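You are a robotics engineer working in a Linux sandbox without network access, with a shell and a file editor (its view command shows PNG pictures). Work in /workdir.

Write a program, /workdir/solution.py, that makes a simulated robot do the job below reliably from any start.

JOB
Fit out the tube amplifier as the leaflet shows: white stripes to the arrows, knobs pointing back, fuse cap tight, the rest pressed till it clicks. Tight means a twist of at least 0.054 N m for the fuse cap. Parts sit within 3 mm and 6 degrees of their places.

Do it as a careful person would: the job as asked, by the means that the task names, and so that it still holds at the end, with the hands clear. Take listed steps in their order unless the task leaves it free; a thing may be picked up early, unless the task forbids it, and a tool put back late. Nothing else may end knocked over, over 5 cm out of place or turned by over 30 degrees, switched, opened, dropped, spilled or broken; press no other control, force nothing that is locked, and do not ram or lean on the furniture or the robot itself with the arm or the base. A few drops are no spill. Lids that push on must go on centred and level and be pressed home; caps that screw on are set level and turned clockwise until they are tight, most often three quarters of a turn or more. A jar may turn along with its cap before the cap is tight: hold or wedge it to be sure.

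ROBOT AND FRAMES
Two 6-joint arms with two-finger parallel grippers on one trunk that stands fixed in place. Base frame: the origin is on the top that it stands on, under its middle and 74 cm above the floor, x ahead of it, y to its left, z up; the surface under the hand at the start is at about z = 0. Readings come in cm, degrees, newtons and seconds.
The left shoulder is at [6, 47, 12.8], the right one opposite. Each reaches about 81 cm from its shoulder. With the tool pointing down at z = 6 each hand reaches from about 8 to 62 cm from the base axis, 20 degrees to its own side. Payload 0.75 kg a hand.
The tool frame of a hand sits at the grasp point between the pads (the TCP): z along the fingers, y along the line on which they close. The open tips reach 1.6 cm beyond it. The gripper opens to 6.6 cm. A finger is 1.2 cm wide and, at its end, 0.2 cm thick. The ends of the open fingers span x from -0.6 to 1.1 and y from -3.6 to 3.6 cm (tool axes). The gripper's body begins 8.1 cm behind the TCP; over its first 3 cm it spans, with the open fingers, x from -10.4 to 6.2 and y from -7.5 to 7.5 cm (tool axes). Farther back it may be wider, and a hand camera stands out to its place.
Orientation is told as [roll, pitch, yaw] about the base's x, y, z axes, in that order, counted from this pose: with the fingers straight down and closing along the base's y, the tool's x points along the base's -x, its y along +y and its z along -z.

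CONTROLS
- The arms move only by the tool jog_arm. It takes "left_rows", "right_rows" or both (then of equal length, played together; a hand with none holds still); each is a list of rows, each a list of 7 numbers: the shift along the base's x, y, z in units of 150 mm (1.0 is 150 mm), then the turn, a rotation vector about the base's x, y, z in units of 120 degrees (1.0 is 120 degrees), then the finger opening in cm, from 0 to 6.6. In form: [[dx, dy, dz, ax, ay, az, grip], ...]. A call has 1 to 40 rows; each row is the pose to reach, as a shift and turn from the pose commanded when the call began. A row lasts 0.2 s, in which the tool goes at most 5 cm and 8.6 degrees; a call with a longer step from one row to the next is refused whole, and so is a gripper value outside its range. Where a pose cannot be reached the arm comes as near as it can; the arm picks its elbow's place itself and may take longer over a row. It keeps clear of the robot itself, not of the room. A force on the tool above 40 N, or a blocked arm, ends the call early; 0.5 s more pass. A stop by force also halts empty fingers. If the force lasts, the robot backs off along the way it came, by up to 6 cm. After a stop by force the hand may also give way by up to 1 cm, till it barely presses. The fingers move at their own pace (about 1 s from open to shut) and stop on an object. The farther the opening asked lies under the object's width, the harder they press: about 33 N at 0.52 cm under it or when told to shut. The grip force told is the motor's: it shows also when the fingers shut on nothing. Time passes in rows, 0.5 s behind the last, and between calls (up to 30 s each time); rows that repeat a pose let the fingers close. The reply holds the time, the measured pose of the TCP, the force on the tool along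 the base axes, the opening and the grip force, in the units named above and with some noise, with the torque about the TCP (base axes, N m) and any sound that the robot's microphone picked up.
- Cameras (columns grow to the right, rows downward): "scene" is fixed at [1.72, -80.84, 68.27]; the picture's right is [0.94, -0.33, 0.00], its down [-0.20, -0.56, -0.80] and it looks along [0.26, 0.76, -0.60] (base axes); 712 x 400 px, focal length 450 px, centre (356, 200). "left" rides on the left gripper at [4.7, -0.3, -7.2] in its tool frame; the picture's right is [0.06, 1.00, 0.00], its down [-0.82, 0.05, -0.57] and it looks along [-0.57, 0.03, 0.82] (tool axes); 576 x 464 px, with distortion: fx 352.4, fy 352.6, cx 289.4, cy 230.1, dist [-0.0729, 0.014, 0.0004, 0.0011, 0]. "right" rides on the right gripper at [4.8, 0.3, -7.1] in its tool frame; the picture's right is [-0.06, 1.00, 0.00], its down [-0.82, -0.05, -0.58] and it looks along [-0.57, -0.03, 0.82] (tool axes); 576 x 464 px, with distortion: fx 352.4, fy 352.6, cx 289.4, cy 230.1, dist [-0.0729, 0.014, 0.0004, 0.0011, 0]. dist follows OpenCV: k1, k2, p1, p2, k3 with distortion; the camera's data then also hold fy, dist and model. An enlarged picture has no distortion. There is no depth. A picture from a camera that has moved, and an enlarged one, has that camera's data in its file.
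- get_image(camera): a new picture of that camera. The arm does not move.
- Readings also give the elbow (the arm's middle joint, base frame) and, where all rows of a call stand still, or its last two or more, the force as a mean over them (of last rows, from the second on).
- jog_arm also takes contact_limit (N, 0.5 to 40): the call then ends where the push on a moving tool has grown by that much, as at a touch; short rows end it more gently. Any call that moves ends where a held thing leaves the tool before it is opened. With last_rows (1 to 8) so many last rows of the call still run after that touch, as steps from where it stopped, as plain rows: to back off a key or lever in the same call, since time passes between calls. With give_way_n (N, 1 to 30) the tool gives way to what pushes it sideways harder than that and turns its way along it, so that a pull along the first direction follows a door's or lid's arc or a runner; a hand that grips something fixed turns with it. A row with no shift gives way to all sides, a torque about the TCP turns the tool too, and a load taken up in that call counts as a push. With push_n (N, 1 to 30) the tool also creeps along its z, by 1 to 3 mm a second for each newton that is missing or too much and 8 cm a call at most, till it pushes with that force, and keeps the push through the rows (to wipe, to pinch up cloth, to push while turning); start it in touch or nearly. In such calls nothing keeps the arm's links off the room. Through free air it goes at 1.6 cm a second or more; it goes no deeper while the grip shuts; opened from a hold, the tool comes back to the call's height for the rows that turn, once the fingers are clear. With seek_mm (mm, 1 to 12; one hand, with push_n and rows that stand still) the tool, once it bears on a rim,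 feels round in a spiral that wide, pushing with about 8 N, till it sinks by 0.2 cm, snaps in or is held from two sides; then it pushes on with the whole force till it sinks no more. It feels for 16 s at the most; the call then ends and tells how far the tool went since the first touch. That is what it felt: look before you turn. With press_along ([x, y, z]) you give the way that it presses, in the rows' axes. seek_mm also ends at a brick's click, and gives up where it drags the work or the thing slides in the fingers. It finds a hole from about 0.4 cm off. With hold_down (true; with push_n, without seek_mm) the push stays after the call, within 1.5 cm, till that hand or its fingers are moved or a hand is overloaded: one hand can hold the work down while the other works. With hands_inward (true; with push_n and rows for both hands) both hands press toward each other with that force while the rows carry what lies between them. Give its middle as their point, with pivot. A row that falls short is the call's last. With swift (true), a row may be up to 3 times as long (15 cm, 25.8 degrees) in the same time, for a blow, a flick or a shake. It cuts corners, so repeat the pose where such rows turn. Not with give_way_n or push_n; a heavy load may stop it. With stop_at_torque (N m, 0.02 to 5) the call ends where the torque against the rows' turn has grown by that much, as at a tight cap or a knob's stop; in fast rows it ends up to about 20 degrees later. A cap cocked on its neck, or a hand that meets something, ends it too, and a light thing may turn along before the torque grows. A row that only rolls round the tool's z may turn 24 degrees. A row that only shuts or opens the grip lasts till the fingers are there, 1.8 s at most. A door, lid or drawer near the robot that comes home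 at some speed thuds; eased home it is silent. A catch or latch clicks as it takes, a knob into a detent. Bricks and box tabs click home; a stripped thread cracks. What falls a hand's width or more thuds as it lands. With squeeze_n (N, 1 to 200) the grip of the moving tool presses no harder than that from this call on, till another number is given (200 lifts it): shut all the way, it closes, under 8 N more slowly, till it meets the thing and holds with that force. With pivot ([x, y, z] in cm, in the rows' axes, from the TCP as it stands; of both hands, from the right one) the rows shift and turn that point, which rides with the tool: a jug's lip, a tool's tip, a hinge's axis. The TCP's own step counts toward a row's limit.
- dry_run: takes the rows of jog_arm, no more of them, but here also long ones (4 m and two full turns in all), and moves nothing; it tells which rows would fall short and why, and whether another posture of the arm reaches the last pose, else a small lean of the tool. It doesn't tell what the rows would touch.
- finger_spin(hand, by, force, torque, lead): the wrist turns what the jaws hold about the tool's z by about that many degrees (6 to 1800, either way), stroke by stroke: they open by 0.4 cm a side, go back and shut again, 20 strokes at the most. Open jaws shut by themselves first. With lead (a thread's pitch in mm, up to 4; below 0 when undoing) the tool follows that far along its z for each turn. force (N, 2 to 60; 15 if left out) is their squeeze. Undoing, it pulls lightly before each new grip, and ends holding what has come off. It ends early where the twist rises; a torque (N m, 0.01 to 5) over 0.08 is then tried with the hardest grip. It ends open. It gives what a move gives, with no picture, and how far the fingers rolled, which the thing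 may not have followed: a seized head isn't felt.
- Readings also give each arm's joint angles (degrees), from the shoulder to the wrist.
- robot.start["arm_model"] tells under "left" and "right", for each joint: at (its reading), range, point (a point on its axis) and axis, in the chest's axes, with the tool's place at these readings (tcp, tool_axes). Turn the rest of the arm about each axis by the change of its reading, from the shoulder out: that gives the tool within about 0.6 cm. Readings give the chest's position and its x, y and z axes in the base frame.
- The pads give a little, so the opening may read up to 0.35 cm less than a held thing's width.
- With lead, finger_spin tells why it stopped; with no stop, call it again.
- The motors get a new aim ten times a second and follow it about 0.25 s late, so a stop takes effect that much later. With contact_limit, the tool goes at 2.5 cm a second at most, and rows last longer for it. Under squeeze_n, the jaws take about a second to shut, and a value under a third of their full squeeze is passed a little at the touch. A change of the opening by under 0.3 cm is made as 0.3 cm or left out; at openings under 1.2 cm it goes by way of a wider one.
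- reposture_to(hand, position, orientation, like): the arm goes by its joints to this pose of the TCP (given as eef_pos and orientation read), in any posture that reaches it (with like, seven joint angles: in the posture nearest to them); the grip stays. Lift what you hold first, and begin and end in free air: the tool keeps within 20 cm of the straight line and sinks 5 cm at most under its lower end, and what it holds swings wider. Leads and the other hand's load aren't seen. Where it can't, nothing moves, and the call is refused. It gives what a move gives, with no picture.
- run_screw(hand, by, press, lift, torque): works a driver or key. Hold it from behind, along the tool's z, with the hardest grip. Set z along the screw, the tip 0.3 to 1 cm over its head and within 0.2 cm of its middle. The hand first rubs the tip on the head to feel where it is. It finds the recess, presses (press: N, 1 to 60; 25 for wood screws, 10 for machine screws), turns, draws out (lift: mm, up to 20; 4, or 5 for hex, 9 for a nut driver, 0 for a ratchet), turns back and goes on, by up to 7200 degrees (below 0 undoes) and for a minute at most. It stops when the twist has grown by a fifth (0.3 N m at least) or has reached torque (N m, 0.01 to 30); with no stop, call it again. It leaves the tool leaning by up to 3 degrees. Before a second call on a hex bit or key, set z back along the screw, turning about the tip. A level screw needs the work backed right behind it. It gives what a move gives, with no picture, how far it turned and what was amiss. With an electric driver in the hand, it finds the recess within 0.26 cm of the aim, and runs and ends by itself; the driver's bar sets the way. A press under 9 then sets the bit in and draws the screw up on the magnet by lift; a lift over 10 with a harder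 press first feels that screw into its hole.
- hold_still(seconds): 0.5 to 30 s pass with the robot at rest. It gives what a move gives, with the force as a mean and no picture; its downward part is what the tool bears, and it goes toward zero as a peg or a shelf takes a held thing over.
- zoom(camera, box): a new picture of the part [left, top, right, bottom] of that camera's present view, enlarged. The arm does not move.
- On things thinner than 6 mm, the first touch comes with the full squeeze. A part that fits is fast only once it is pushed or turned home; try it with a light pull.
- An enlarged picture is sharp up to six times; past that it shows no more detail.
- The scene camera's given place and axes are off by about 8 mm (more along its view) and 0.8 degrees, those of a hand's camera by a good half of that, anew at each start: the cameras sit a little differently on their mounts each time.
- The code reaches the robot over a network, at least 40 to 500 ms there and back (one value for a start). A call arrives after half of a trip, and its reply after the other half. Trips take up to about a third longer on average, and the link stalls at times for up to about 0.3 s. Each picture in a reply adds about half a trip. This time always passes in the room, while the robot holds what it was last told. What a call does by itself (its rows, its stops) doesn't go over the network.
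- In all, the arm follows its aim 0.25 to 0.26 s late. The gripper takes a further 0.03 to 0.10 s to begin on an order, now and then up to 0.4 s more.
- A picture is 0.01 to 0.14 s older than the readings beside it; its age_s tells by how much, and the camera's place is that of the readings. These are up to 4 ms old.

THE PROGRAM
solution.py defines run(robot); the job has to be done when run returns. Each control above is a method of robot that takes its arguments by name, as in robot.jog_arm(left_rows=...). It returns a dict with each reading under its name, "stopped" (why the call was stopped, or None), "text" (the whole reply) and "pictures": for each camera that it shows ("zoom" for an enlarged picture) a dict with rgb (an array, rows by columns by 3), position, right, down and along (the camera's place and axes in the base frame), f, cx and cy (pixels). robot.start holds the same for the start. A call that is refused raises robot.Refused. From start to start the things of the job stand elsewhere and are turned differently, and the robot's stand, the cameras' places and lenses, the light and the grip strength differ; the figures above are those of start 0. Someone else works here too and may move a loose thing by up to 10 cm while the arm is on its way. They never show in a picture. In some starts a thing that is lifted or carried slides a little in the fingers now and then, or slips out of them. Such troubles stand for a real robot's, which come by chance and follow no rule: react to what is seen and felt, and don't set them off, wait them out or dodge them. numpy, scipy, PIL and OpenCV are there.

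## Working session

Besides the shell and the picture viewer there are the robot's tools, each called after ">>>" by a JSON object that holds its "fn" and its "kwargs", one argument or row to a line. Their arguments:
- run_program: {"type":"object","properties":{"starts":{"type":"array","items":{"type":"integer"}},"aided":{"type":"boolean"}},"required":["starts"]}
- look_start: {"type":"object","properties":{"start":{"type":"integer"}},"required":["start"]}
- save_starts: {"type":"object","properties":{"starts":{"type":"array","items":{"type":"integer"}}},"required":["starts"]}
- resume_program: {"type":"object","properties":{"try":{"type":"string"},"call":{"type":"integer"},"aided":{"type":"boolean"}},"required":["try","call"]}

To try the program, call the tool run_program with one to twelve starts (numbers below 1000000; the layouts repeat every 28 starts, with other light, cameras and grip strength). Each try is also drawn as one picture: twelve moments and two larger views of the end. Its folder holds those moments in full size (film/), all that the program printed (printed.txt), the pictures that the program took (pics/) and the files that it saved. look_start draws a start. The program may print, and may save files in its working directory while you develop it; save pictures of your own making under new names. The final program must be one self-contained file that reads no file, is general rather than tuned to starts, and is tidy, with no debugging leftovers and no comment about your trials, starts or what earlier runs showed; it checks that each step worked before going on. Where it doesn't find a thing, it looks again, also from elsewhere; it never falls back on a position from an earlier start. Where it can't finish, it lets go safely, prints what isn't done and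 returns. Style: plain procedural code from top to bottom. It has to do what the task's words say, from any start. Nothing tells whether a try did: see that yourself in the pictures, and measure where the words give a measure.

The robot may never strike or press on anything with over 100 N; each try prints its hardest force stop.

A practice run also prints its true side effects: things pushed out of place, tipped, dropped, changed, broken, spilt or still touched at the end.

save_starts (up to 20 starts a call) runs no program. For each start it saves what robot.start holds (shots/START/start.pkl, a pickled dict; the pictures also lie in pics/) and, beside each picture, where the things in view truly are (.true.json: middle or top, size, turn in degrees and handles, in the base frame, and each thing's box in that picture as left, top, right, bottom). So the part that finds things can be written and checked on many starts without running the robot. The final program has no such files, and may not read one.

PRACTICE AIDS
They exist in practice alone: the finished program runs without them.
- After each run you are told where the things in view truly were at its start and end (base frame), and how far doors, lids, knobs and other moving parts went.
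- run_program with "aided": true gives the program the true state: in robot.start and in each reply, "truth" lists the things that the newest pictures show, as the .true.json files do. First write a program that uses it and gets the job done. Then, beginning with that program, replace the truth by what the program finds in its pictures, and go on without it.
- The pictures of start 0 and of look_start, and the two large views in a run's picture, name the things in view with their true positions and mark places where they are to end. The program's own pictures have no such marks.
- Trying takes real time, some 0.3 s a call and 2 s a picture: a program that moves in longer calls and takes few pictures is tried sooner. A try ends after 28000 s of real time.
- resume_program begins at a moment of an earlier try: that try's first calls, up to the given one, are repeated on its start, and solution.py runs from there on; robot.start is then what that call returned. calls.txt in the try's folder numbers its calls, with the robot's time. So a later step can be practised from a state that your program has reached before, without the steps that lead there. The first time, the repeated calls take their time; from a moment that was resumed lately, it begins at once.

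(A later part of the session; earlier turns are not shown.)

View /workdir/view/m0.png

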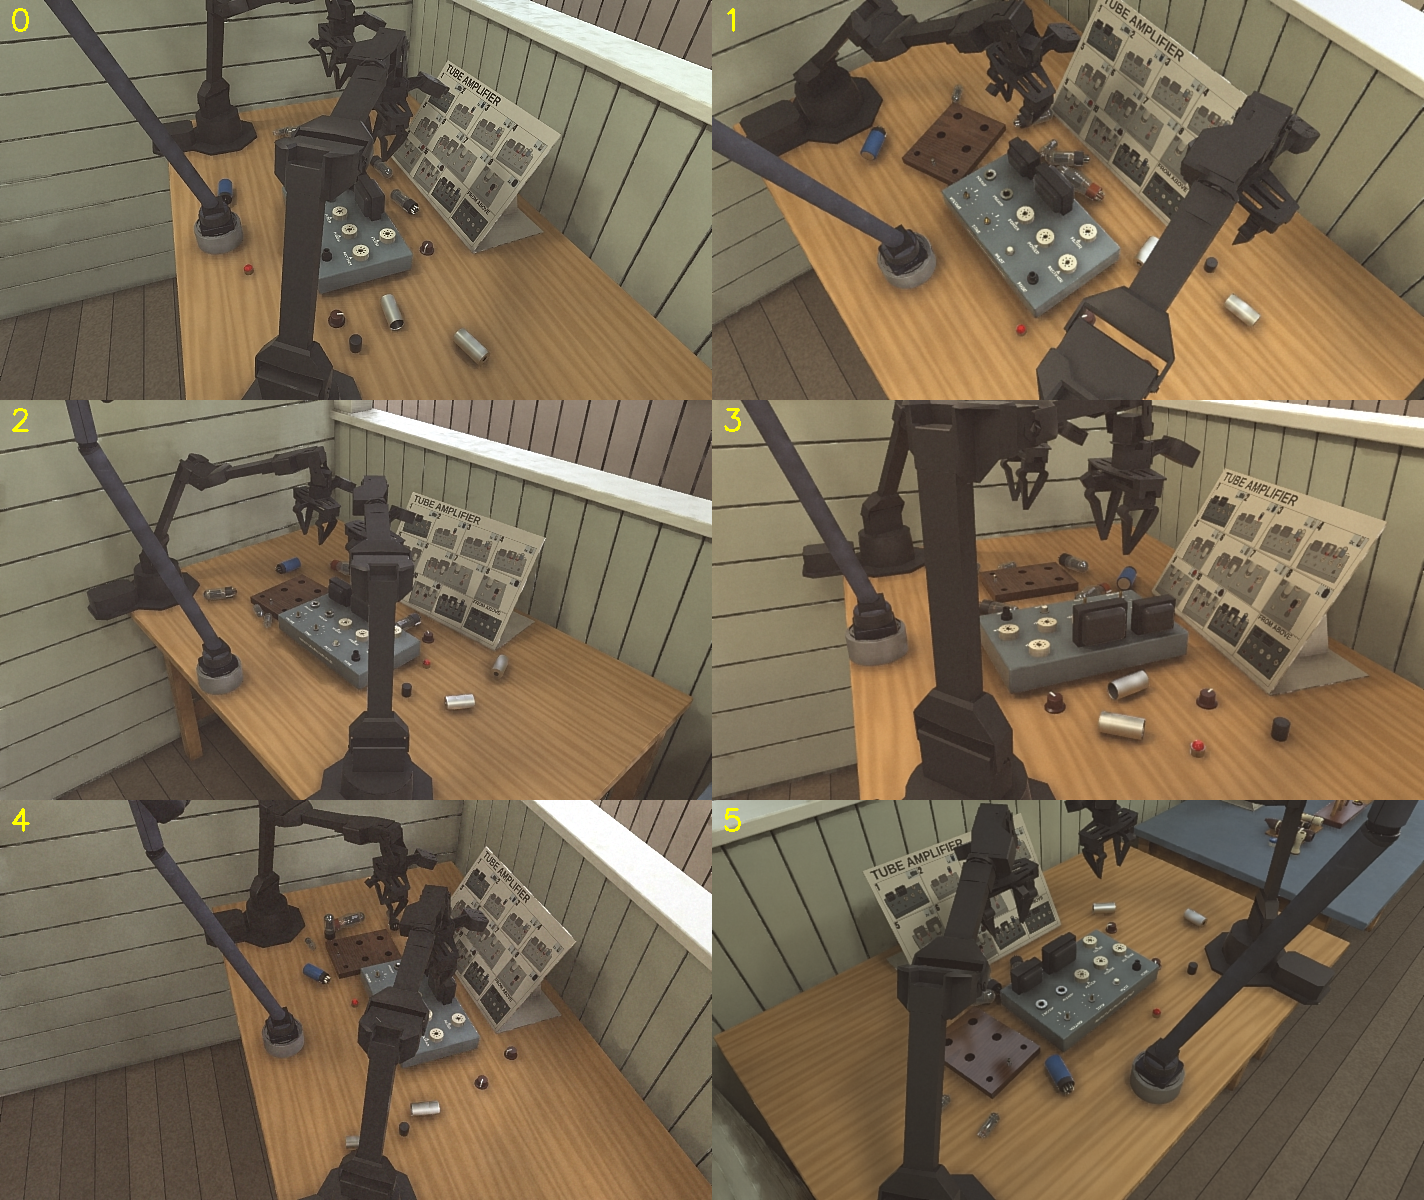

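```bash
cd /workdir; cat > dev/lay.py <<'E'
import json, numpy as np, cv2
def things(s):
    T={}
    for ss in (s,s+28):
      if ss>39: continue
      for c in ['scene','left','right']:
        for t in json.load(open(f'shots/{ss}/pics/000_{c}.true.json'))['things']:
            if not any(k[0]==t['name'] and np.linalg.norm(np.array(k[1])-t['centre'])<1 for k in T):
                T[(t['name'],tuple(t['centre']))]=t
    return T
if __name__=='__main__':
  ims=[]
  for s in range(28):
    T=things(s)
    im=np.full((330,480,3),255,np.uint8)
    P=lambda x,y:(int(240-y*3.6),int(300-x*3.6))
    for k,t in sorted(T.items()):
        n=t['name']; c=t['centre']
        if n in('amplifier chassis','drilled tube block','amplifier leaflet'):
            a=np.radians(t['yaw']); u=np.array([np.cos(a),np.sin(a)]); v=np.array([-u[1],u[0]])
            pts=[P(*(np.array(c[:2])+i*u*t['size'][0]/2+j*v*t['size'][1]/2)) for i,j in((1,1),(1,-1),(-1,-1),(-1,1))]
            cv2.polylines(im,[np.array(pts)],True,(0,0,0),1)
        else:
            col={'fil':(255,0,0),'bro':(0,80,160),'bla':(0,0,0),'sma':(0,180,0),'tub':(128,128,128),'fus':(200,0,200),'pil':(0,0,255),'poi':(0,200,200),'gla':(255,200,0)}[n[:3]]
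            if t['tilt']>45:
                a=np.radians(t['yaw']+90); u=np.array([np.cos(a),np.sin(a)])*t['size'][2]/2
                cv2.circle(im,P(*c[:2]),int(t['size'][0]*1.8),col,1)
            else: cv2.circle(im,P(*c[:2]),max(2,int(t['size'][0]*1.8)),col,-1)
    for y in(47,-47): cv2.circle(im,P(6,y),25,(0,0,0),2)
    cv2.circle(im,P(0,0),15,(0,0,0),2)
    cv2.putText(im,str(s),(5,25),0,0.8,(0,0,255),2)
    ims.append(im)
    ch=[t for t in T.values() if t['name']=='amplifier chassis'][0]
    bl=[t for t in T.values() if t['name']=='drilled tube block']
    print(s,len(T),ch['centre'],ch['yaw'],ch['size'],[(b['centre'],b['yaw'],b['size']) for b in bl],[(t['name'][:8],t['centre'],t['tilt']) for t in T.values() if (t['tilt']<45 and t['name'][:3] in('fil','bro','bla','sma','tub','gla')) or (t['tilt']>5 and t['name'][:3] in ('fus','pil','poi','gla')) or t['tilt']>100])
  M=np.vstack([np.hstack(ims[i:i+4]) for i in range(0,28,4)])
  cv2.imwrite('view/lay.png',M)
E
python3 dev/lay.py
cat > solution.py <<'E'
import numpy as np, pickle
from PIL import Image
def run(robot):
    print(robot.start.keys())
    print(robot.start.get('truth'))
    def go(l,r,n=10):
        robot.jog_arm(left_rows=[[v*(i+1)/n for v in l]+[6.6] for i in range(n)],right_rows=[[v*(i+1)/n for v in r]+[6.6] for i in range(n)])
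    go([-0.5,1.6,0,0,0,0],[-0.5,-1.0,0.3,0,0,0])
    r=robot.get_image(camera='scene')
    print(r['text'])
    for k in r['truth']: print(k)
    r=robot.zoom(camera='scene',box=[330,0,540,230])
    print(r['text'])
    print({k:(v if k!='rgb' else v.shape) for k,v in r['pictures']['zoom'].items()})
E
```

```text
0 15 [26.2, -7.9, 5.9] -90.0 [32.0, 20.0, 11.8] [([29.0, 24.5, 1.0], -90.0, [14.4, 19.0, 2.0])] []
1 15 [22.5, -8.0, 5.9] -90.0 [32.0, 20.0, 11.8] [([22.5, 20.1, 1.0], -67.0, [14.4, 19.0, 2.0])] []
2 15 [31.6, -7.5, 5.9] -89.0 [32.0, 20.0, 11.8] [([33.0, 18.6, 1.0], -86.0, [14.4, 19.0, 2.0])] []
3 16 [33.3, -12.3, 5.9] -179.0 [32.0, 20.0, 11.8] [([34.0, 19.5, 1.0], -90.0, [14.4, 19.0, 2.0])] [('glass fu', [26.5, 19.5, 2.0], 0)]
4 15 [34.7, -1.4, 5.9] -90.0 [32.0, 20.0, 11.8] [([29.0, 24.5, 1.0], -90.0, [14.4, 19.0, 2.0])] [('black-ba', [21.7, 34.2, 4.8], 0)]
5 15 [27.5, -8.0, 5.9] -90.0 [32.0, 20.0, 11.8] [([30.0, 19.1, 1.0], -83.0, [14.4, 19.0, 2.0])] []
6 15 [27.5, 2.0, 5.9] -90.0 [32.0, 20.0, 11.8] [([29.0, 29.5, 1.0], -90.0, [14.4, 19.0, 2.0])] [('filter c', [28.9, 33.1, 4.9], 0)]
7 16 [32.5, -8.0, 5.9] -90.0 [32.0, 20.0, 11.8] [([34.7, 18.7, 1.0], -89.0, [14.4, 19.0, 2.0])] [('glass fu', [27.2, 18.5, 2.0], 0)]
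8 15 [22.5, 2.0, 5.9] -90.0 [32.0, 20.0, 11.8] [([24.0, 29.5, 1.0], -90.0, [14.4, 19.0, 2.0])] []
9 15 [17.5, 2.0, 5.9] -90.0 [32.0, 20.0, 11.8] [([21.9, 27.0, 1.0], -89.0, [14.4, 19.0, 2.0])] []
10 15 [32.5, -8.0, 5.9] -90.0 [32.0, 20.0, 11.8] [([34.0, 19.5, 1.0], -90.0, [14.4, 19.0, 2.0])] []
11 15 [23.2, -4.9, 5.9] 91.0 [32.0, 20.0, 11.8] [([29.0, 24.5, 1.0], -90.0, [14.4, 19.0, 2.0])] [('small pr', [22.1, 19.5, 4.1], 0)]
12 14 [29.5, -6.6, 5.9] -89.0 [32.0, 20.0, 11.8] [([32.7, 20.0, 1.0], -88.0, [14.4, 19.0, 2.0])] [('black-ba', [39.5, 17.2, 5.5], 0)]
13 15 [18.2, -7.8, 5.9] -93.0 [32.0, 20.0, 11.8] [([19.0, 19.5, 1.0], -90.0, [14.4, 19.0, 2.0])] []
14 14 [21.0, -9.1, 5.9] -88.0 [32.0, 20.0, 11.8] [([24.0, 19.5, 1.0], -90.0, [14.4, 19.0, 2.0])] []
15 15 [25.7, -6.7, 5.9] -94.0 [32.0, 20.0, 11.8] [([29.0, 19.5, 1.0], -90.0, [14.4, 19.0, 2.0])] []
16 15 [27.5, -3.0, 5.9] -90.0 [32.0, 20.0, 11.8] [([29.0, 24.5, 1.0], -90.0, [14.4, 19.0, 2.0])] []
17 16 [35.3, -12.0, 5.9] -97.0 [32.0, 20.0, 11.8] [([35.3, 15.8, 1.0], -92.0, [14.4, 19.0, 2.0])] [('glass fu', [27.8, 16.1, 2.0], 0)]
18 15 [27.2, -5.2, 5.9] -89.0 [32.0, 20.0, 11.8] [([31.4, 24.3, 1.0], -90.0, [14.4, 19.0, 2.0])] []
19 16 [32.7, 10.0, 5.9] 89.0 [32.0, 20.0, 11.8] [([34.4, 38.1, 1.0], -89.0, [14.4, 19.0, 2.0])] [('glass fu', [26.9, 38.0, 2.0], 0)]
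20 15 [19.1, -3.6, 5.9] 100.0 [32.0, 20.0, 11.8] [([29.0, 24.5, 1.0], -90.0, [14.4, 19.0, 2.0])] []
21 14 [38.8, -8.4, 5.9] -92.0 [32.0, 20.0, 11.8] [([34.0, 19.5, 1.0], -90.0, [14.4, 19.0, 2.0])] []
22 16 [35.6, -0.8, 5.9] 178.0 [32.0, 20.0, 11.8] [([34.0, 19.5, 1.0], -90.0, [14.4, 19.0, 2.0])] [('glass fu', [26.5, 19.5, 2.0], 0)]
23 16 [31.3, 2.8, 5.9] -91.0 [32.0, 20.0, 11.8] [([37.8, 32.4, 1.0], -93.0, [14.4, 19.0, 2.0])] [('glass fu', [30.3, 32.8, 2.0], 0)]
24 15 [32.5, 2.0, 5.9] -90.0 [32.0, 20.0, 11.8] [([34.0, 29.5, 1.0], -90.0, [14.4, 19.0, 2.0])] []
25 15 [30.2, 13.4, 5.9] -91.0 [32.0, 20.0, 11.8] [([29.5, 38.5, 1.0], -90.0, [14.4, 19.0, 2.0])] []
26 15 [20.1, -8.5, 5.9] -92.0 [32.0, 20.0, 11.8] [([31.5, 21.3, 1.0], -106.0, [14.4, 19.0, 2.0])] []
27 15 [18.8, -3.7, 5.9] -94.0 [32.0, 20.0, 11.8] [([24.0, 24.5, 1.0], -90.0, [14.4, 19.0, 2.0])] []
```

View /workdir/view/lay.png

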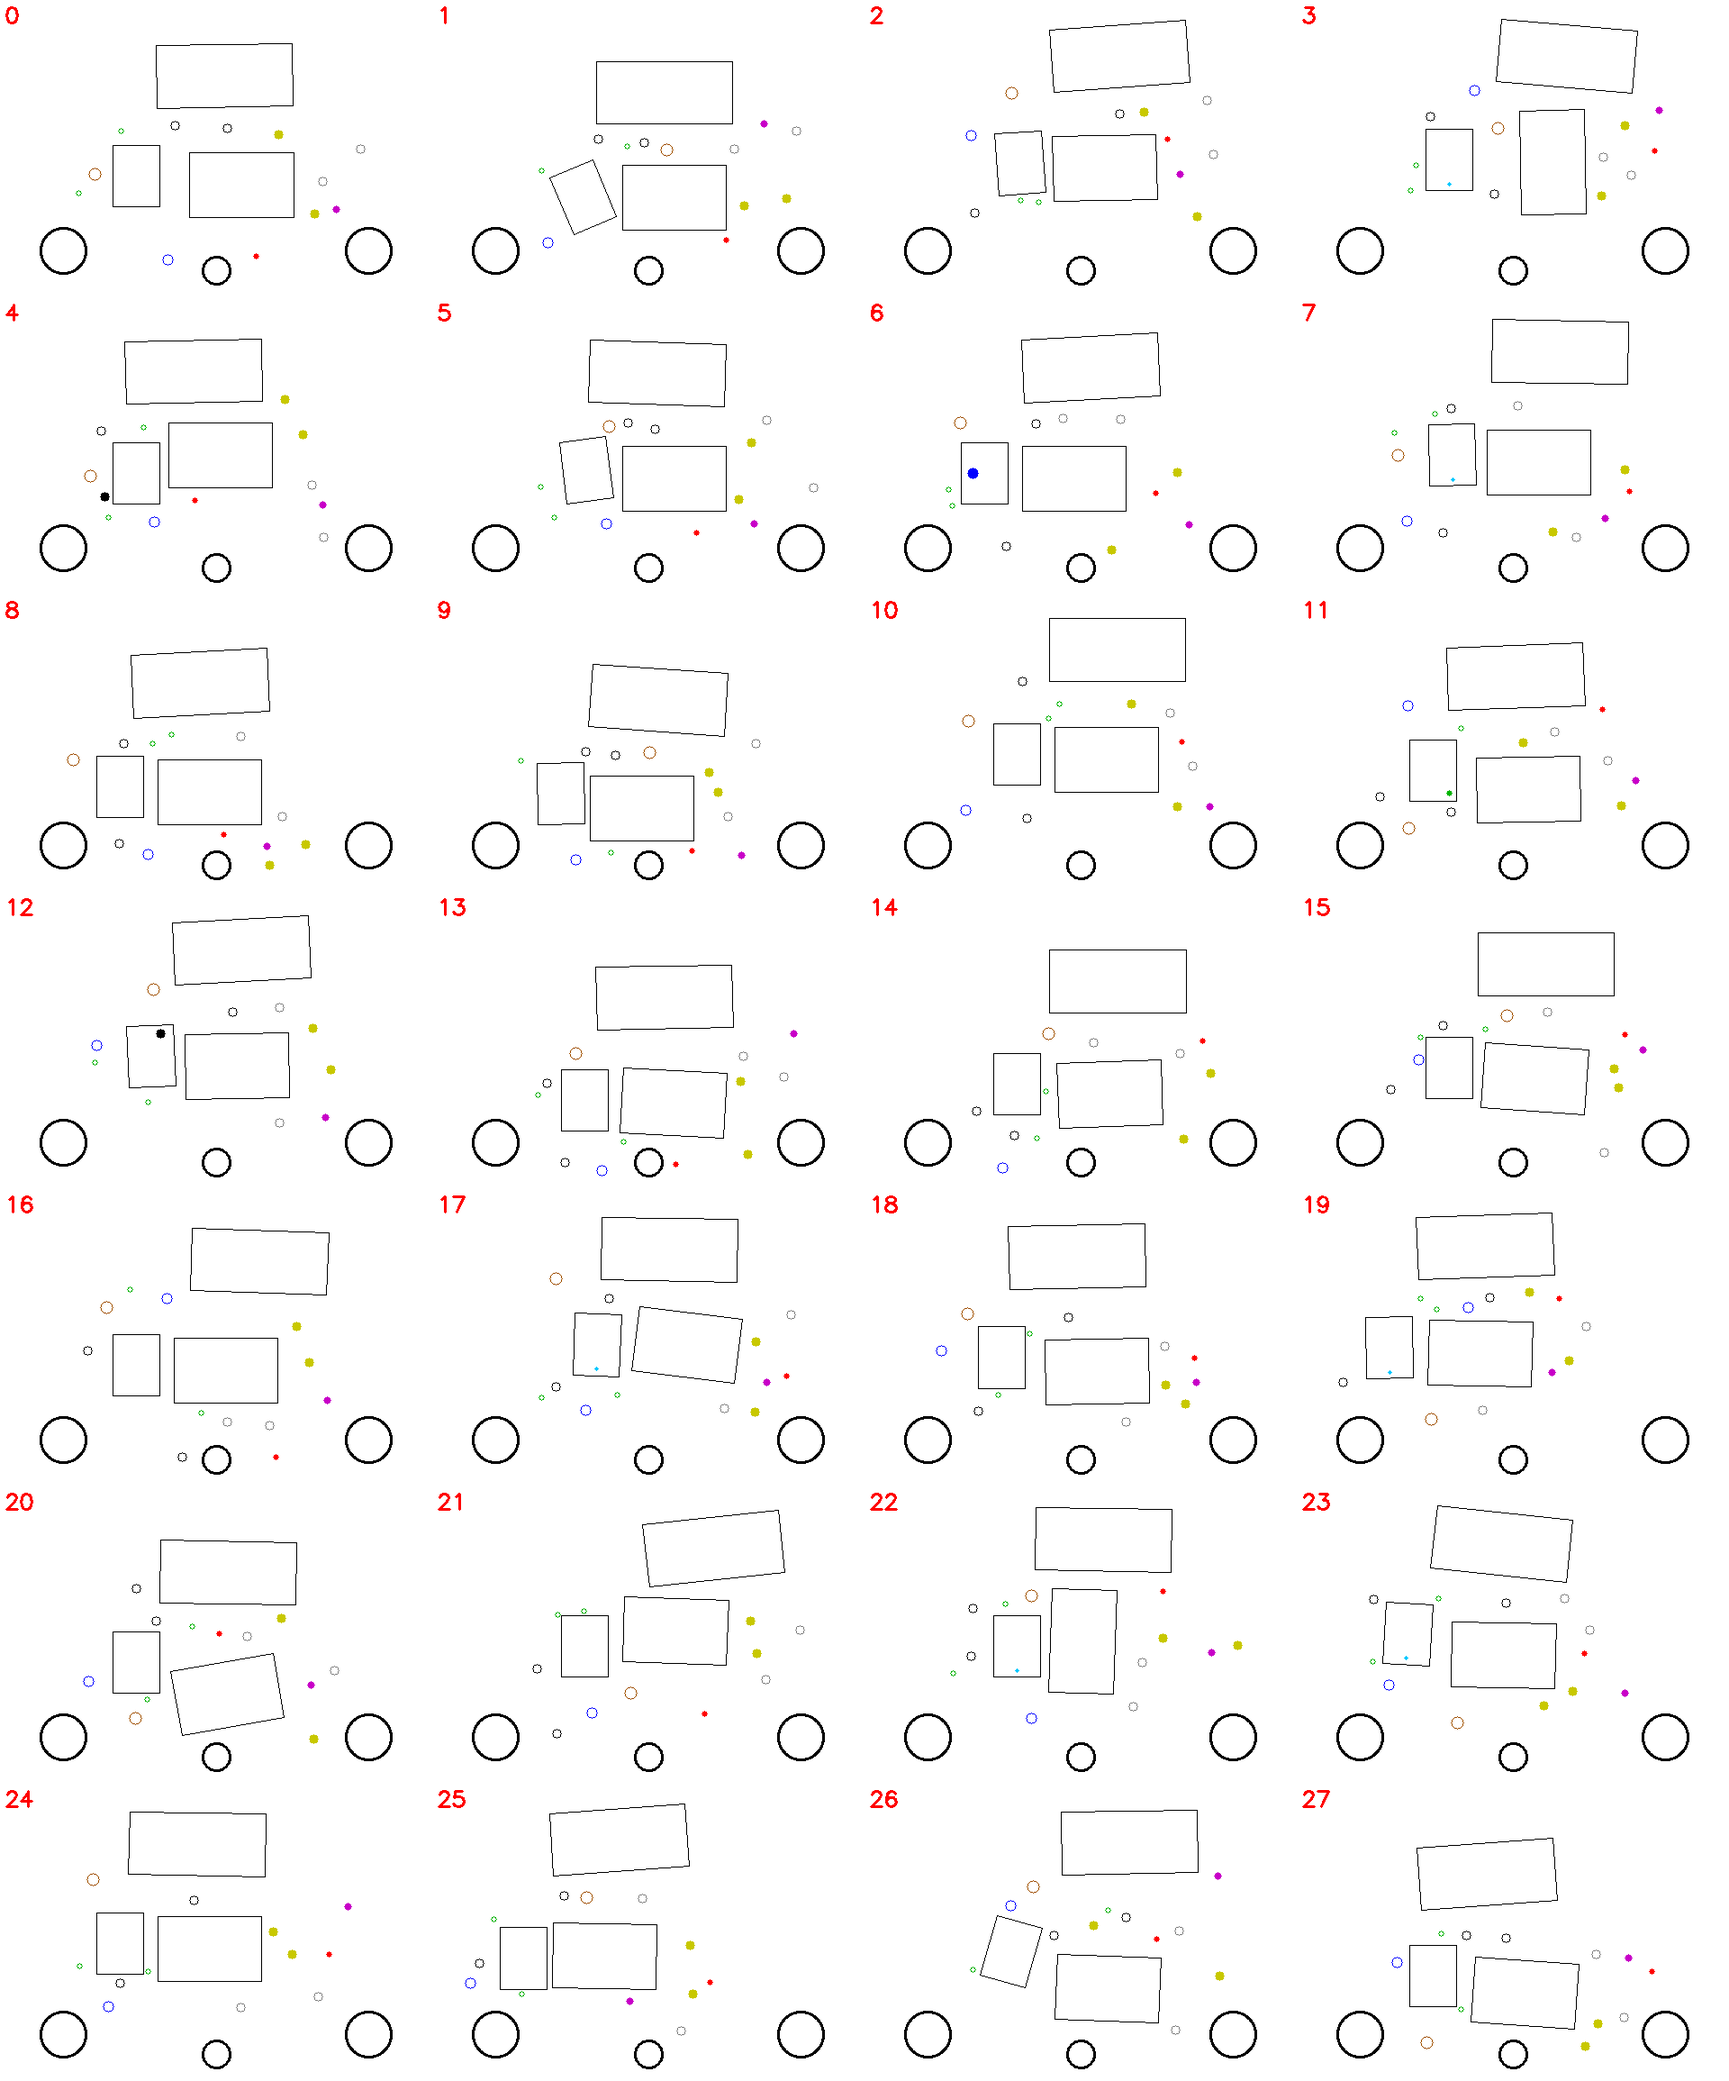

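>>> {"fn": "run_program", "kwargs": {
  "starts": [1],
  "aided": true
}}

```text
start 1: the program ran to its end; ended at 3 s after 3 calls; force stops 0; side effects: none; picture: runs/004_start1/film.png
truly, at the start (base frame, cm): amplifier chassis middle [22.5, -8.0, 5.9], turned -90.0 degrees; filter capacitor middle [8.6, 30.9, 1.8], turned -49.0 degrees; brown-based rectifier tube middle [37.1, -5.8, 2.1], turned -132.0 degrees; black-based power tube middle [39.3, 1.3, 1.6], turned -138.0 degrees; black-based power tube middle [40.4, 15.3, 1.6], turned -104.0 degrees; small preamp tube middle [38.2, 6.5, 1.0], turned 8.0 degrees; small preamp tube middle [30.8, 33.0, 1.0], turned -134.0 degrees; tube shield middle [37.4, -26.4, 1.4], turned -163.0 degrees; tube shield middle [42.9, -45.6, 1.4], turned -82.0 degrees; fuse cap middle [45.1, -35.7, 1.4], turned -107.0 degrees; pilot lamp jewel middle [9.4, -24.0, 0.9], turned 140.0 degrees; pointer knob middle [20.0, -29.5, 1.0], turned 65.0 degrees; drilled tube block middle [22.5, 20.1, 1.0], turned -67.0 degrees; amplifier leaflet middle [54.7, -5.0, 13.3], turned -90.0 degrees
truly, at the end (base frame, cm): amplifier chassis middle [22.5, -8.0, 5.9], turned -90.0 degrees; filter capacitor middle [8.6, 30.9, 1.8], turned -49.0 degrees; brown-based rectifier tube middle [37.1, -5.8, 2.1], turned -132.0 degrees; black-based power tube middle [39.3, 1.3, 1.6], turned -138.0 degrees; black-based power tube middle [40.4, 15.3, 1.6], turned -104.0 degrees; small preamp tube middle [38.2, 6.5, 1.0], turned 8.0 degrees; small preamp tube middle [30.8, 33.0, 1.0], turned -134.0 degrees; tube shield middle [37.4, -26.4, 1.4], turned -163.0 degrees; tube shield middle [42.9, -45.6, 1.4], turned -82.0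 degrees; fuse cap middle [45.1, -35.7, 1.4], turned -107.0 degrees; pilot lamp jewel middle [9.4, -24.0, 0.9], turned 140.0 degrees; pointer knob middle [20.0, -29.5, 1.0], turned 65.0 degrees; pointer knob middle [22.2, -42.5, 1.0], turned 107.0 degrees; drilled tube block middle [22.5, 20.1, 1.0], turned -67.0 degrees
.0, 2.1]}, {'name': 'drilled tube block', 'centre': [22.5, 20.1, 1.0], 'size': [14.4, 19.0, 2.0], 'yaw': -67.0, 'tilt': 0, 'foot_top_z': [0.0, 2.0]}, {'name': 'amplifier leaflet', 'centre': [54.7, -5.0, 13.3], 'size': [42.0, 19.3, 26.5], 'yaw': -90.0, 'tilt': 0, 'foot_top_z': [0.0, 26.5]}]
taken
{'name': 'amplifier chassis', 'centre': [22.5, -8.0, 5.9], 'size': [32.0, 20.0, 11.8], 'yaw': -90.0, 'tilt': 0, 'foot_top_z': [0.0, 11.8]}
{'name': 'filter capacitor', 'centre': [8.6, 30.9, 1.8], 'size': [3.5, 3.5, 8.3], 'yaw': -49.0, 'tilt': 90, 'foot_top_z': [-0.2, 3.7]}
{'name': 'brown-based rectifier tube', 'centre': [37.1, -5.8, 2.1], 'size': [4.4, 4.4, 11.9], 'yaw': -132.0, 'tilt': 84, 'foot_top_z': [-1.0, 5.2]}
{'name': 'black-based power tube', 'centre': [39.3, 1.3, 1.6], 'size': [3.3, 3.3, 9.6], 'yaw': -138.0, 'tilt': 91, 'foot_top_z': [-0.4, 3.6]}
{'name': 'black-based power tube', 'centre': [40.4, 15.3, 1.6], 'size': [3.3, 3.3, 9.6], 'yaw': -104.0, 'tilt': 91, 'foot_top_z': [-0.8, 4.0]}
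{'name': 'small preamp tube', 'centre': [38.2, 6.5, 1.0], 'size': [2.1, 2.1, 5.6], 'yaw': 8.0, 'tilt': 90, 'foot_top_z': [0.0, 2.1]}
{'name': 'small preamp tube', 'centre': [30.8, 33.0, 1.0], 'size': [2.1, 2.1, 5.6], 'yaw': -134.0, 'tilt': 90, 'foot_top_z': [0.0, 2.1]}
{'name': 'tube shield', 'centre': [37.4, -26.4, 1.4], 'size': [2.8, 2.8, 6.0], 'yaw': -163.0, 'tilt': 90, 'foot_top_z': [0.0, 2.9]}
{'name': 'tube shield', 'centre': [42.9, -45.6, 1.4], 'size': [2.8, 2.8, 6.0], 'yaw': -82.0, 'tilt': 90, 'foot_top_z': [0.0, 2.9]}
{'name': 'fuse cap', 'centre': [45.1, -35.7, 1.4], 'size': [2.3, 2.3, 2.7], 'yaw': -107.0, 'tilt': 0, 'foot_top_z': [0.0, 2.7]}
{'name': 'pilot lamp jewel', 'centre': [9.4, -24.0, 0.9], 'size': [1.9, 1.9, 1.8], 'yaw': 140.0, 'tilt': 0, 'foot_top_z': [0.0, 1.8]}
{'name': 'pointer knob', 'centre': [20.0, -29.5, 1.0], 'size': [3.1, 3.1, 2.0], 'yaw': 65.0, 'tilt': 0, 'foot_top_z': [0.0, 2.1]}
{'name': 'pointer knob', 'centre': [22.2, -42.5, 1.0], 'size': [3.1, 3.1, 2.0], 'yaw': 107.0, 'tilt': 0, 'foot_top_z': [0.0, 2.1]}
{'name': 'drilled tube block', 'centre': [22.5, 20.1, 1.0], 'size': [14.4, 19.0, 2.0], 'yaw': -67.0, 'tilt': 0, 'foot_top_z': [0.0, 2.0]}
1.74 times; it has an f, cx and cy of its own
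{'position': array([ -4.95, -57.58,  94.59]), 'right': array([ 0.7927, -0.6096,  0.    ]), 'down': array([-0.5085, -0.6613, -0.5514]), 'along': array([ 0.3361,  0.4371, -0.8342]), 'f': 955.6, 'cx': 218.6, 'cy': 347.8, 'age_s': 0.051, 'rgb': (400, 712, 3)}
```

```bash
cd /workdir; ls runs/004_start1 runs/004_start1/*/; cat runs/004_start1/calls.txt; cat > dev/xlib.py <<'E'
import numpy as np, pickle, cv2
from scipy.spatial.transform import Rotation as Rot
R0=np.diag([-1.,1,-1])
def ori2R(o): return Rot.from_euler('xyz',o,degrees=True).as_matrix()@R0
def R2ori(R): return Rot.from_matrix(R@R0.T).as_euler('xyz',degrees=True)
class X:
    def __init__(s,robot):
        s.r=robot; s.last=robot.start; s.grip={'left':6.6,'right':6.6}; s.n=0
    def pose(s,h): return np.array(s.last[h+'_eef_pos']),ori2R(s.last[h+'_orientation'])
    def rel(s,h,d,rv=(0,0,0),grip=None,step=4.5,hold=0,**kw):
        if grip is not None: s.grip[h]=grip
        d=np.array(d,float); rv=np.array(rv,float)
        n=max(1,int(np.ceil(max(np.linalg.norm(d)/step,np.linalg.norm(rv)/8))))
        rows=[list(d*(i+1)/n/15)+list(rv*(i+1)/n/120)+[s.grip[h]] for i in range(n)]
        rows+= [rows[-1]]*hold
        s.last=s.r.jog_arm(**{h+'_rows':rows},**kw)
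        return s.last
    def go(s,h,p,o,grip=None,**kw):
        P,R=s.pose(h)
        Rt=ori2R(o) if np.ndim(o)==1 else o
        return s.rel(h,np.array(p)-P,Rot.from_matrix(Rt@R.T).as_rotvec(degrees=True),grip,**kw)
    def save(s,name,pic):
        cv2.imwrite(name+'.png',pic['rgb'][:,:,::-1])
    def img(s,c,name=None):
        r=s.r.get_image(camera=c)
        if name: s.save(name,r['pictures'][c])
        return r
    def zoom(s,c,box,name=None):
        r=s.r.zoom(camera=c,box=box)
        if name: s.save(name,r['pictures']['zoom'])
        return r
E
cat > dev/e1.py <<'E'
def run(robot):
    x=X(robot)
    x.go('right',[30,-38,32],[0,0,0])
    r=x.go('left',[25,0,32],[0,-30,-10]); print(r['text']); print(r.keys(), r['pictures'].keys())
    r=x.img('left','l0'); print(r['text'])
    for i,b in enumerate([[60,80,300,273],[276,80,516,273],[60,230,300,423],[276,230,516,423]]): x.zoom('left',b,f'z{i}')
    r=x.go('left',[15,-5,30],[0,20,0]); print(r['text'])
    r=x.img('left','l1')
E
cat dev/xlib.py dev/e1.py > solution.py
```

```text
runs/004_start1:
calls.txt
film
film.png
pics
printed.txt
solution.py

runs/004_start1/film/:
00_0s.png
01_0s.png
02_0s.png
03_3s.png
04_3s.png
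05_3s.png
06_3s.png
07_3s.png
08_3s.png
09_3s.png
10_3s.png
11_3s.png

runs/004_start1/pics/:
000_left.json
000_left.png
000_right.json
000_right.png
000_scene.json
000_scene.png
002_scene.json
002_scene.png
003_zoom.json
003_zoom.png
1 2.6 s jog_arm
2 2.8 s get_image
3 3.0 s zoom
```

>>> {"fn": "run_program", "kwargs": {
  "starts": [1],
  "aided": true
}}

```text
start 1: the program ran to its end; ended at 5 s after 9 calls; force stops 0; side effects: none; picture: runs/005_start1/film.png
truly, at the start (base frame, cm): amplifier chassis middle [22.5, -8.0, 5.9], turned -90.0 degrees; filter capacitor middle [8.6, 30.9, 1.8], turned -49.0 degrees; brown-based rectifier tube middle [37.1, -5.8, 2.1], turned -132.0 degrees; black-based power tube middle [39.3, 1.3, 1.6], turned -138.0 degrees; black-based power tube middle [40.4, 15.3, 1.6], turned -104.0 degrees; small preamp tube middle [38.2, 6.5, 1.0], turned 8.0 degrees; small preamp tube middle [30.8, 33.0, 1.0], turned -134.0 degrees; tube shield middle [37.4, -26.4, 1.4], turned -163.0 degrees; tube shield middle [42.9, -45.6, 1.4], turned -82.0 degrees; fuse cap middle [45.1, -35.7, 1.4], turned -107.0 degrees; pilot lamp jewel middle [9.4, -24.0, 0.9], turned 140.0 degrees; pointer knob middle [20.0, -29.5, 1.0], turned 65.0 degrees; drilled tube block middle [22.5, 20.1, 1.0], turned -67.0 degrees; amplifier leaflet middle [54.7, -5.0, 13.3], turned -90.0 degrees
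truly, at the end (base frame, cm): amplifier chassis middle [22.5, -8.0, 5.9], turned -90.0 degrees; filter capacitor middle [8.6, 30.9, 1.8], turned -49.0 degrees; brown-based rectifier tube middle [37.1, -5.8, 2.1], turned -132.0 degrees; black-based power tube middle [39.3, 1.3, 1.6], turned -138.0 degrees; black-based power tube middle [40.4, 15.3, 1.6], turned -104.0 degrees; small preamp tube middle [38.2, 6.5, 1.0], turned 8.0 degrees; small preamp tube middle [30.8, 33.0, 1.0], turned -134.0 degrees; tube shield middle [37.4, -26.4, 1.4], turned -163.0 degrees; tube shield middle [42.9, -45.6, 1.4], turned -82.0 degrees; fuse cap middle [45.1, -35.7, 1.4], turned -107.0 degrees; pilot lamp jewel middle [9.4, -24.0, 0.9], turned 140.0 degrees; pointer knob middle [20.0, -29.5, 1.0], turned 65.0 degrees; pointer knob middle [22.2, -42.5, 1.0], turned 107.0 degrees; drilled tube block middle [22.5, 20.1, 1.0], turned -67.0 degrees; amplifier leaflet middle [54.7, -5.0, 13.3], turned -90.0 degrees
time_s: 2.8
left_eef_pos: [25.0, -0.29, 31.56]
left_orientation: [0.6, -29.2, -10.9]
left_force: [1.1, -5.8, 2.4]
left_ft_torque: [-0.03, 0.09, -0.02]
left_width: 6.6
left_grip_force: 0.1
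left_joint angles: [78.4, 27.9, 0.0, 37.5, -27.6, 101.6, 58.8]
left_elbow: [9.91, 28.1, 36.5]
right_eef_pos: [30.37, -37.81, 31.9]
right_orientation: [-0.1, 0.2, 0.1]
right_force: [1.9, -1.0, 1.5]
right_ft_torque: [0.04, -0.04, 0.04]
right_width: 6.6
right_grip_force: 0.1
right_joint angles: [20.6, -16.1, 0.0, 89.5, 0.0, 106.9, 20.5]
right_elbow: [3.61, -47.91, 43.32]
left joints allow a turn about the tool's z of: [230.0, -110.0]
chest position: [-0.02, 0.01, 12.81]
chest axes: [[1.0, 0.0, 0.0], [0.0, 1.0, 0.0], [0.0, 0.0, 1.0]]
dict_keys(['stopped', 'text', 'time_s', 'left_eef_pos', 'left_orientation', 'left_force', 'left_ft_torque', 'left_width', 'left_grip_force', 'left_joint angles', 'left_elbow', 'right_eef_pos', 'right_orientation', 'right_force', 'right_ft_torque', 'right_width', 'right_grip_force', 'right_joint angles', 'right_elbow', "left joints allow a turn about the tool's z of", 'chest position', 'chest axes', 'truth', 'pictures']) dict_keys([])
taken
time_s: 5.2
left_eef_pos: [22.95, -0.74, 31.82]
left_orientation: [-0.3, -21.8, -8.8]
left_force: [-0.7, 1.7, -0.9]
left_ft_torque: [-0.04, -0.01, 0.04]
left_width: 6.6
left_grip_force: 0.0
left_joint angles: [78.3, 38.1, 0.0, 16.0, -22.6, 115.8, 57.6]
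left_elbow: [10.7, 24.29, 32.7]
left hand out of reach, approached as far as the arm can: row 2 (row 2: the arm is stretched; short by 1.3 cm and 6.0 degrees)
right_eef_pos: [30.34, -37.81, 31.9]
right_orientation: [-0.1, 0.2, 0.1]
right_force: [1.1, 0.4, 0.6]
right_ft_torque: [0.02, -0.01, 0.04]
right_width: 6.6
right_grip_force: 0.0
right_joint angles: [20.7, -16.2, 0.0, 89.5, 0.0, 106.9, 20.5]
right_elbow: [3.49, -47.9, 43.3]
left joints allow a turn about the tool's z of: [230.0, -120.0]
chest position: [-0.02, 0.01, 12.81]
chest axes: [[1.0, 0.0, 0.0], [0.0, 1.0, 0.0], [0.0, 0.0, 1.0]]
```

```bash
cd /workdir; ls runs/005_start1 runs/005_start1/pics; cat > dev/mt.py <<'E'
import sys, cv2, numpy as np
# usage: mt.py out cols [-r] [-s scale] files
a=sys.argv[1:]; out=a[0]; cols=int(a[1]); a=a[2:]
rot=False; sc=1
while a[0].startswith('-'):
    if a[0]=='-r': rot=True; a=a[1:]
    elif a[0]=='-s': sc=float(a[1]); a=a[2:]
ims=[cv2.imread(f) for f in a]
if rot: ims=[i[::-1,::-1] for i in ims]
if sc!=1: ims=[cv2.resize(i,None,fx=sc,fy=sc,interpolation=cv2.INTER_AREA if sc<1 else cv2.INTER_CUBIC) for i in ims]
H=max(i.shape[0] for i in ims); W=max(i.shape[1] for i in ims)
rows=(len(ims)+cols-1)//cols
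M=np.zeros((rows*H,cols*W,3),np.uint8)
for k,i in enumerate(ims):
    y,x=k//cols*H,k%cols*W
    M[y:y+i.shape[0],x:x+i.shape[1]]=i
    cv2.putText(M,a[k].split('/')[-1][:-4],(x+3,y+14),0,0.5,(0,255,255),1)
cv2.imwrite(out,M)
E
cd runs/005_start1; python3 ../../dev/mt.py ../../view/a.png 3 -r l0.png z3.png z2.png l1.png z1.png z0.png
```

```text
runs/005_start1:
calls.txt
film
film.png
l0.png
l1.png
pics
printed.txt
solution.py
z0.png
z1.png
z2.png
z3.png

runs/005_start1/pics:
000_left.json
000_left.png
000_right.json
000_right.png
000_scene.json
000_scene.png
003_left.json
003_left.png
004_zoom.json
004_zoom.png
005_zoom.json
005_zoom.png
006_zoom.json
006_zoom.png
007_zoom.json
007_zoom.png
010_left.json
010_left.png
```

View /workdir/view/a.png

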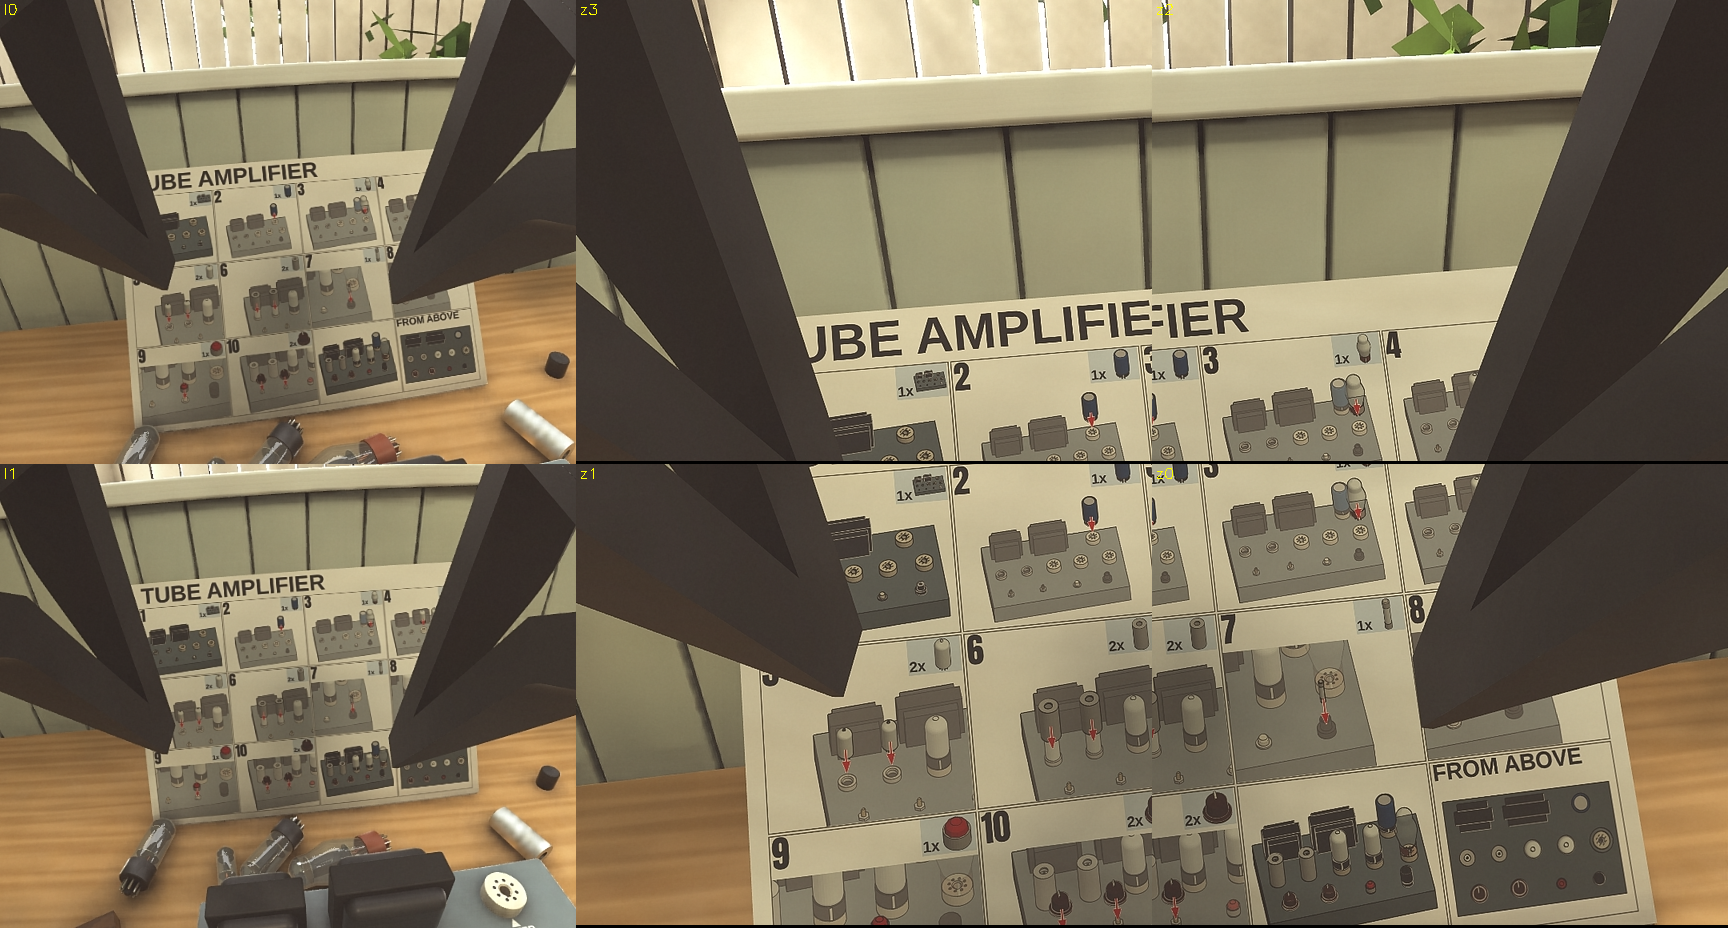

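```bash
cd /workdir; cat > dev/e1.py <<'E'
def proj(p,X):
    d=np.array(X)-p['position']; z=d@p['along']
    x,y=d@p['right']/z,d@p['down']/z
    if 'dist' in p:
        r2=x*x+y*y; k=1+p['dist'][0]*r2+p['dist'][1]*r2*r2; x*=k;y*=k
    return np.array([p['cx']+p['f']*x,p['cy']+p['f']*y])
def zat(x,c,pic,X,w,name):
    u=proj(pic,X); h=w*464/576
    b=[u[0]-w/2,u[1]-h/2,u[0]+w/2,u[1]+h/2]
    try: return x.zoom(c,[int(round(v)) for v in b],name)
    except Exception as e: print(name,e)
def run(robot):
    x=X(robot)
    x.go('right',[30,-38,32],[0,0,0])
    r=x.go('left',[23,0,32],[0,-22,-9])
    r=x.img('left','l0')
    # panels in the rotated picture
    for i in range(3):
        for j in range(4):
            cx=576-(180+j*85+i*3); cy=464-(175+i*65-j*6)
            x.zoom('left',[cx-55,cy-44,cx+55,cy+44],f'p{i}{j}')
    r=x.go('left',[18,25,30],[0,0,0])
    r=x.img('left','l1')
    r=x.go('right',[12,-8,26],[0,10,0]); print(r['text'])
    r=x.img('right','r1')
    p=r['pictures']['right']
    for i,P in enumerate([[22,3,5],[22,-3,5],[22,-9,5],[22,-15,5],[22,-20,5],[16,3,5],[16,-3,5],[16,-10,5],[16,-18,5]]):
        zat(x,'right',p,P,110,f'c{i}')
E
cat dev/xlib.py dev/e1.py > solution.py
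```

```text
(no output)
```

>>> {"fn": "run_program", "kwargs": {
  "starts": [1],
  "aided": true
}}

```text
start 1: the program ran to its end; ended at 13 s after 28 calls; force stops 0; side effects: none; picture: runs/006_start1/film.png
truly, at the start (base frame, cm): amplifier chassis middle [22.5, -8.0, 5.9], turned -90.0 degrees; filter capacitor middle [8.6, 30.9, 1.8], turned -49.0 degrees; brown-based rectifier tube middle [37.1, -5.8, 2.1], turned -132.0 degrees; black-based power tube middle [39.3, 1.3, 1.6], turned -138.0 degrees; black-based power tube middle [40.4, 15.3, 1.6], turned -104.0 degrees; small preamp tube middle [38.2, 6.5, 1.0], turned 8.0 degrees; small preamp tube middle [30.8, 33.0, 1.0], turned -134.0 degrees; tube shield middle [37.4, -26.4, 1.4], turned -163.0 degrees; tube shield middle [42.9, -45.6, 1.4], turned -82.0 degrees; fuse cap middle [45.1, -35.7, 1.4], turned -107.0 degrees; pilot lamp jewel middle [9.4, -24.0, 0.9], turned 140.0 degrees; pointer knob middle [20.0, -29.5, 1.0], turned 65.0 degrees; drilled tube block middle [22.5, 20.1, 1.0], turned -67.0 degrees; amplifier leaflet middle [54.7, -5.0, 13.3], turned -90.0 degrees
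truly, at the end (base frame, cm): amplifier chassis middle [22.5, -8.0, 5.9], turned -90.0 degrees; glass fuse middle [15.6, 17.1, 2.0], turned -67.0 degrees; filter capacitor middle [8.6, 30.9, 1.8], turned -49.0 degrees; brown-based rectifier tube middle [37.1, -5.8, 2.1], turned -132.0 degrees; black-based power tube middle [39.3, 1.3, 1.6], turned -138.0 degrees; black-based power tube middle [40.4, 15.3, 1.6], turned -104.0 degrees; small preamp tube middle [38.2, 6.5, 1.0], turned 8.0 degrees; small preamp tube middle [30.8, 33.0, 1.0], turned -134.0 degrees; tube shield middle [37.4, -26.4, 1.4], turned -163.0 degrees; tube shield middle [42.9, -45.6, 1.4], turned -82.0 degrees; fuse cap middle [45.1, -35.7, 1.4], turned -107.0 degrees; pilot lamp jewel middle [9.4, -24.0, 0.9], turned 140.0 degrees; pointer knob middle [22.2, -42.5, 1.0], turned 107.0 degrees; drilled tube block middle [22.5, 20.1, 1.0], turned -67.0 degrees
time_s: 10.4
left_eef_pos: [17.54, 25.19, 31.27]
left_orientation: [-1.0, -1.2, 0.7]
left_force: [1.1, -3.0, 1.0]
left_ft_torque: [0.01, -0.02, 0.06]
left_width: 6.6
left_grip_force: 0.1
left_joint angles: [62.6, -20.0, 0.0, 94.1, -0.7, 104.5, 63.0]
left_elbow: [3.8, 51.09, 43.0]
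right_eef_pos: [11.46, -8.55, 25.94]
right_orientation: [-1.1, 8.9, -0.1]
right_force: [0.0, -3.3, -1.6]
right_ft_torque: [-0.05, -0.02, 0.03]
right_width: 6.6
right_grip_force: 0.2
right_joint angles: [77.6, 7.9, 0.0, 74.5, 8.7, 100.5, 78.9]
right_elbow: [8.2, -37.19, 41.71]
right joints allow a turn about the tool's z of: [90.0, -250.0]
chest position: [-0.02, 0.01, 12.81]
chest axes: [[1.0, 0.0, 0.0], [0.0, 1.0, 0.0], [0.0, 0.0, 1.0]]
```

```bash
cd /workdir; cd $(ls -d runs/* | tail -1); python3 ../../dev/mt.py ../../view/a.png 4 -r -s 0.85 p*.png;  python3 ../../dev/mt.py ../../view/b.png 3 -r l1.png r1.png c?.png
```

```text
(no output)
```

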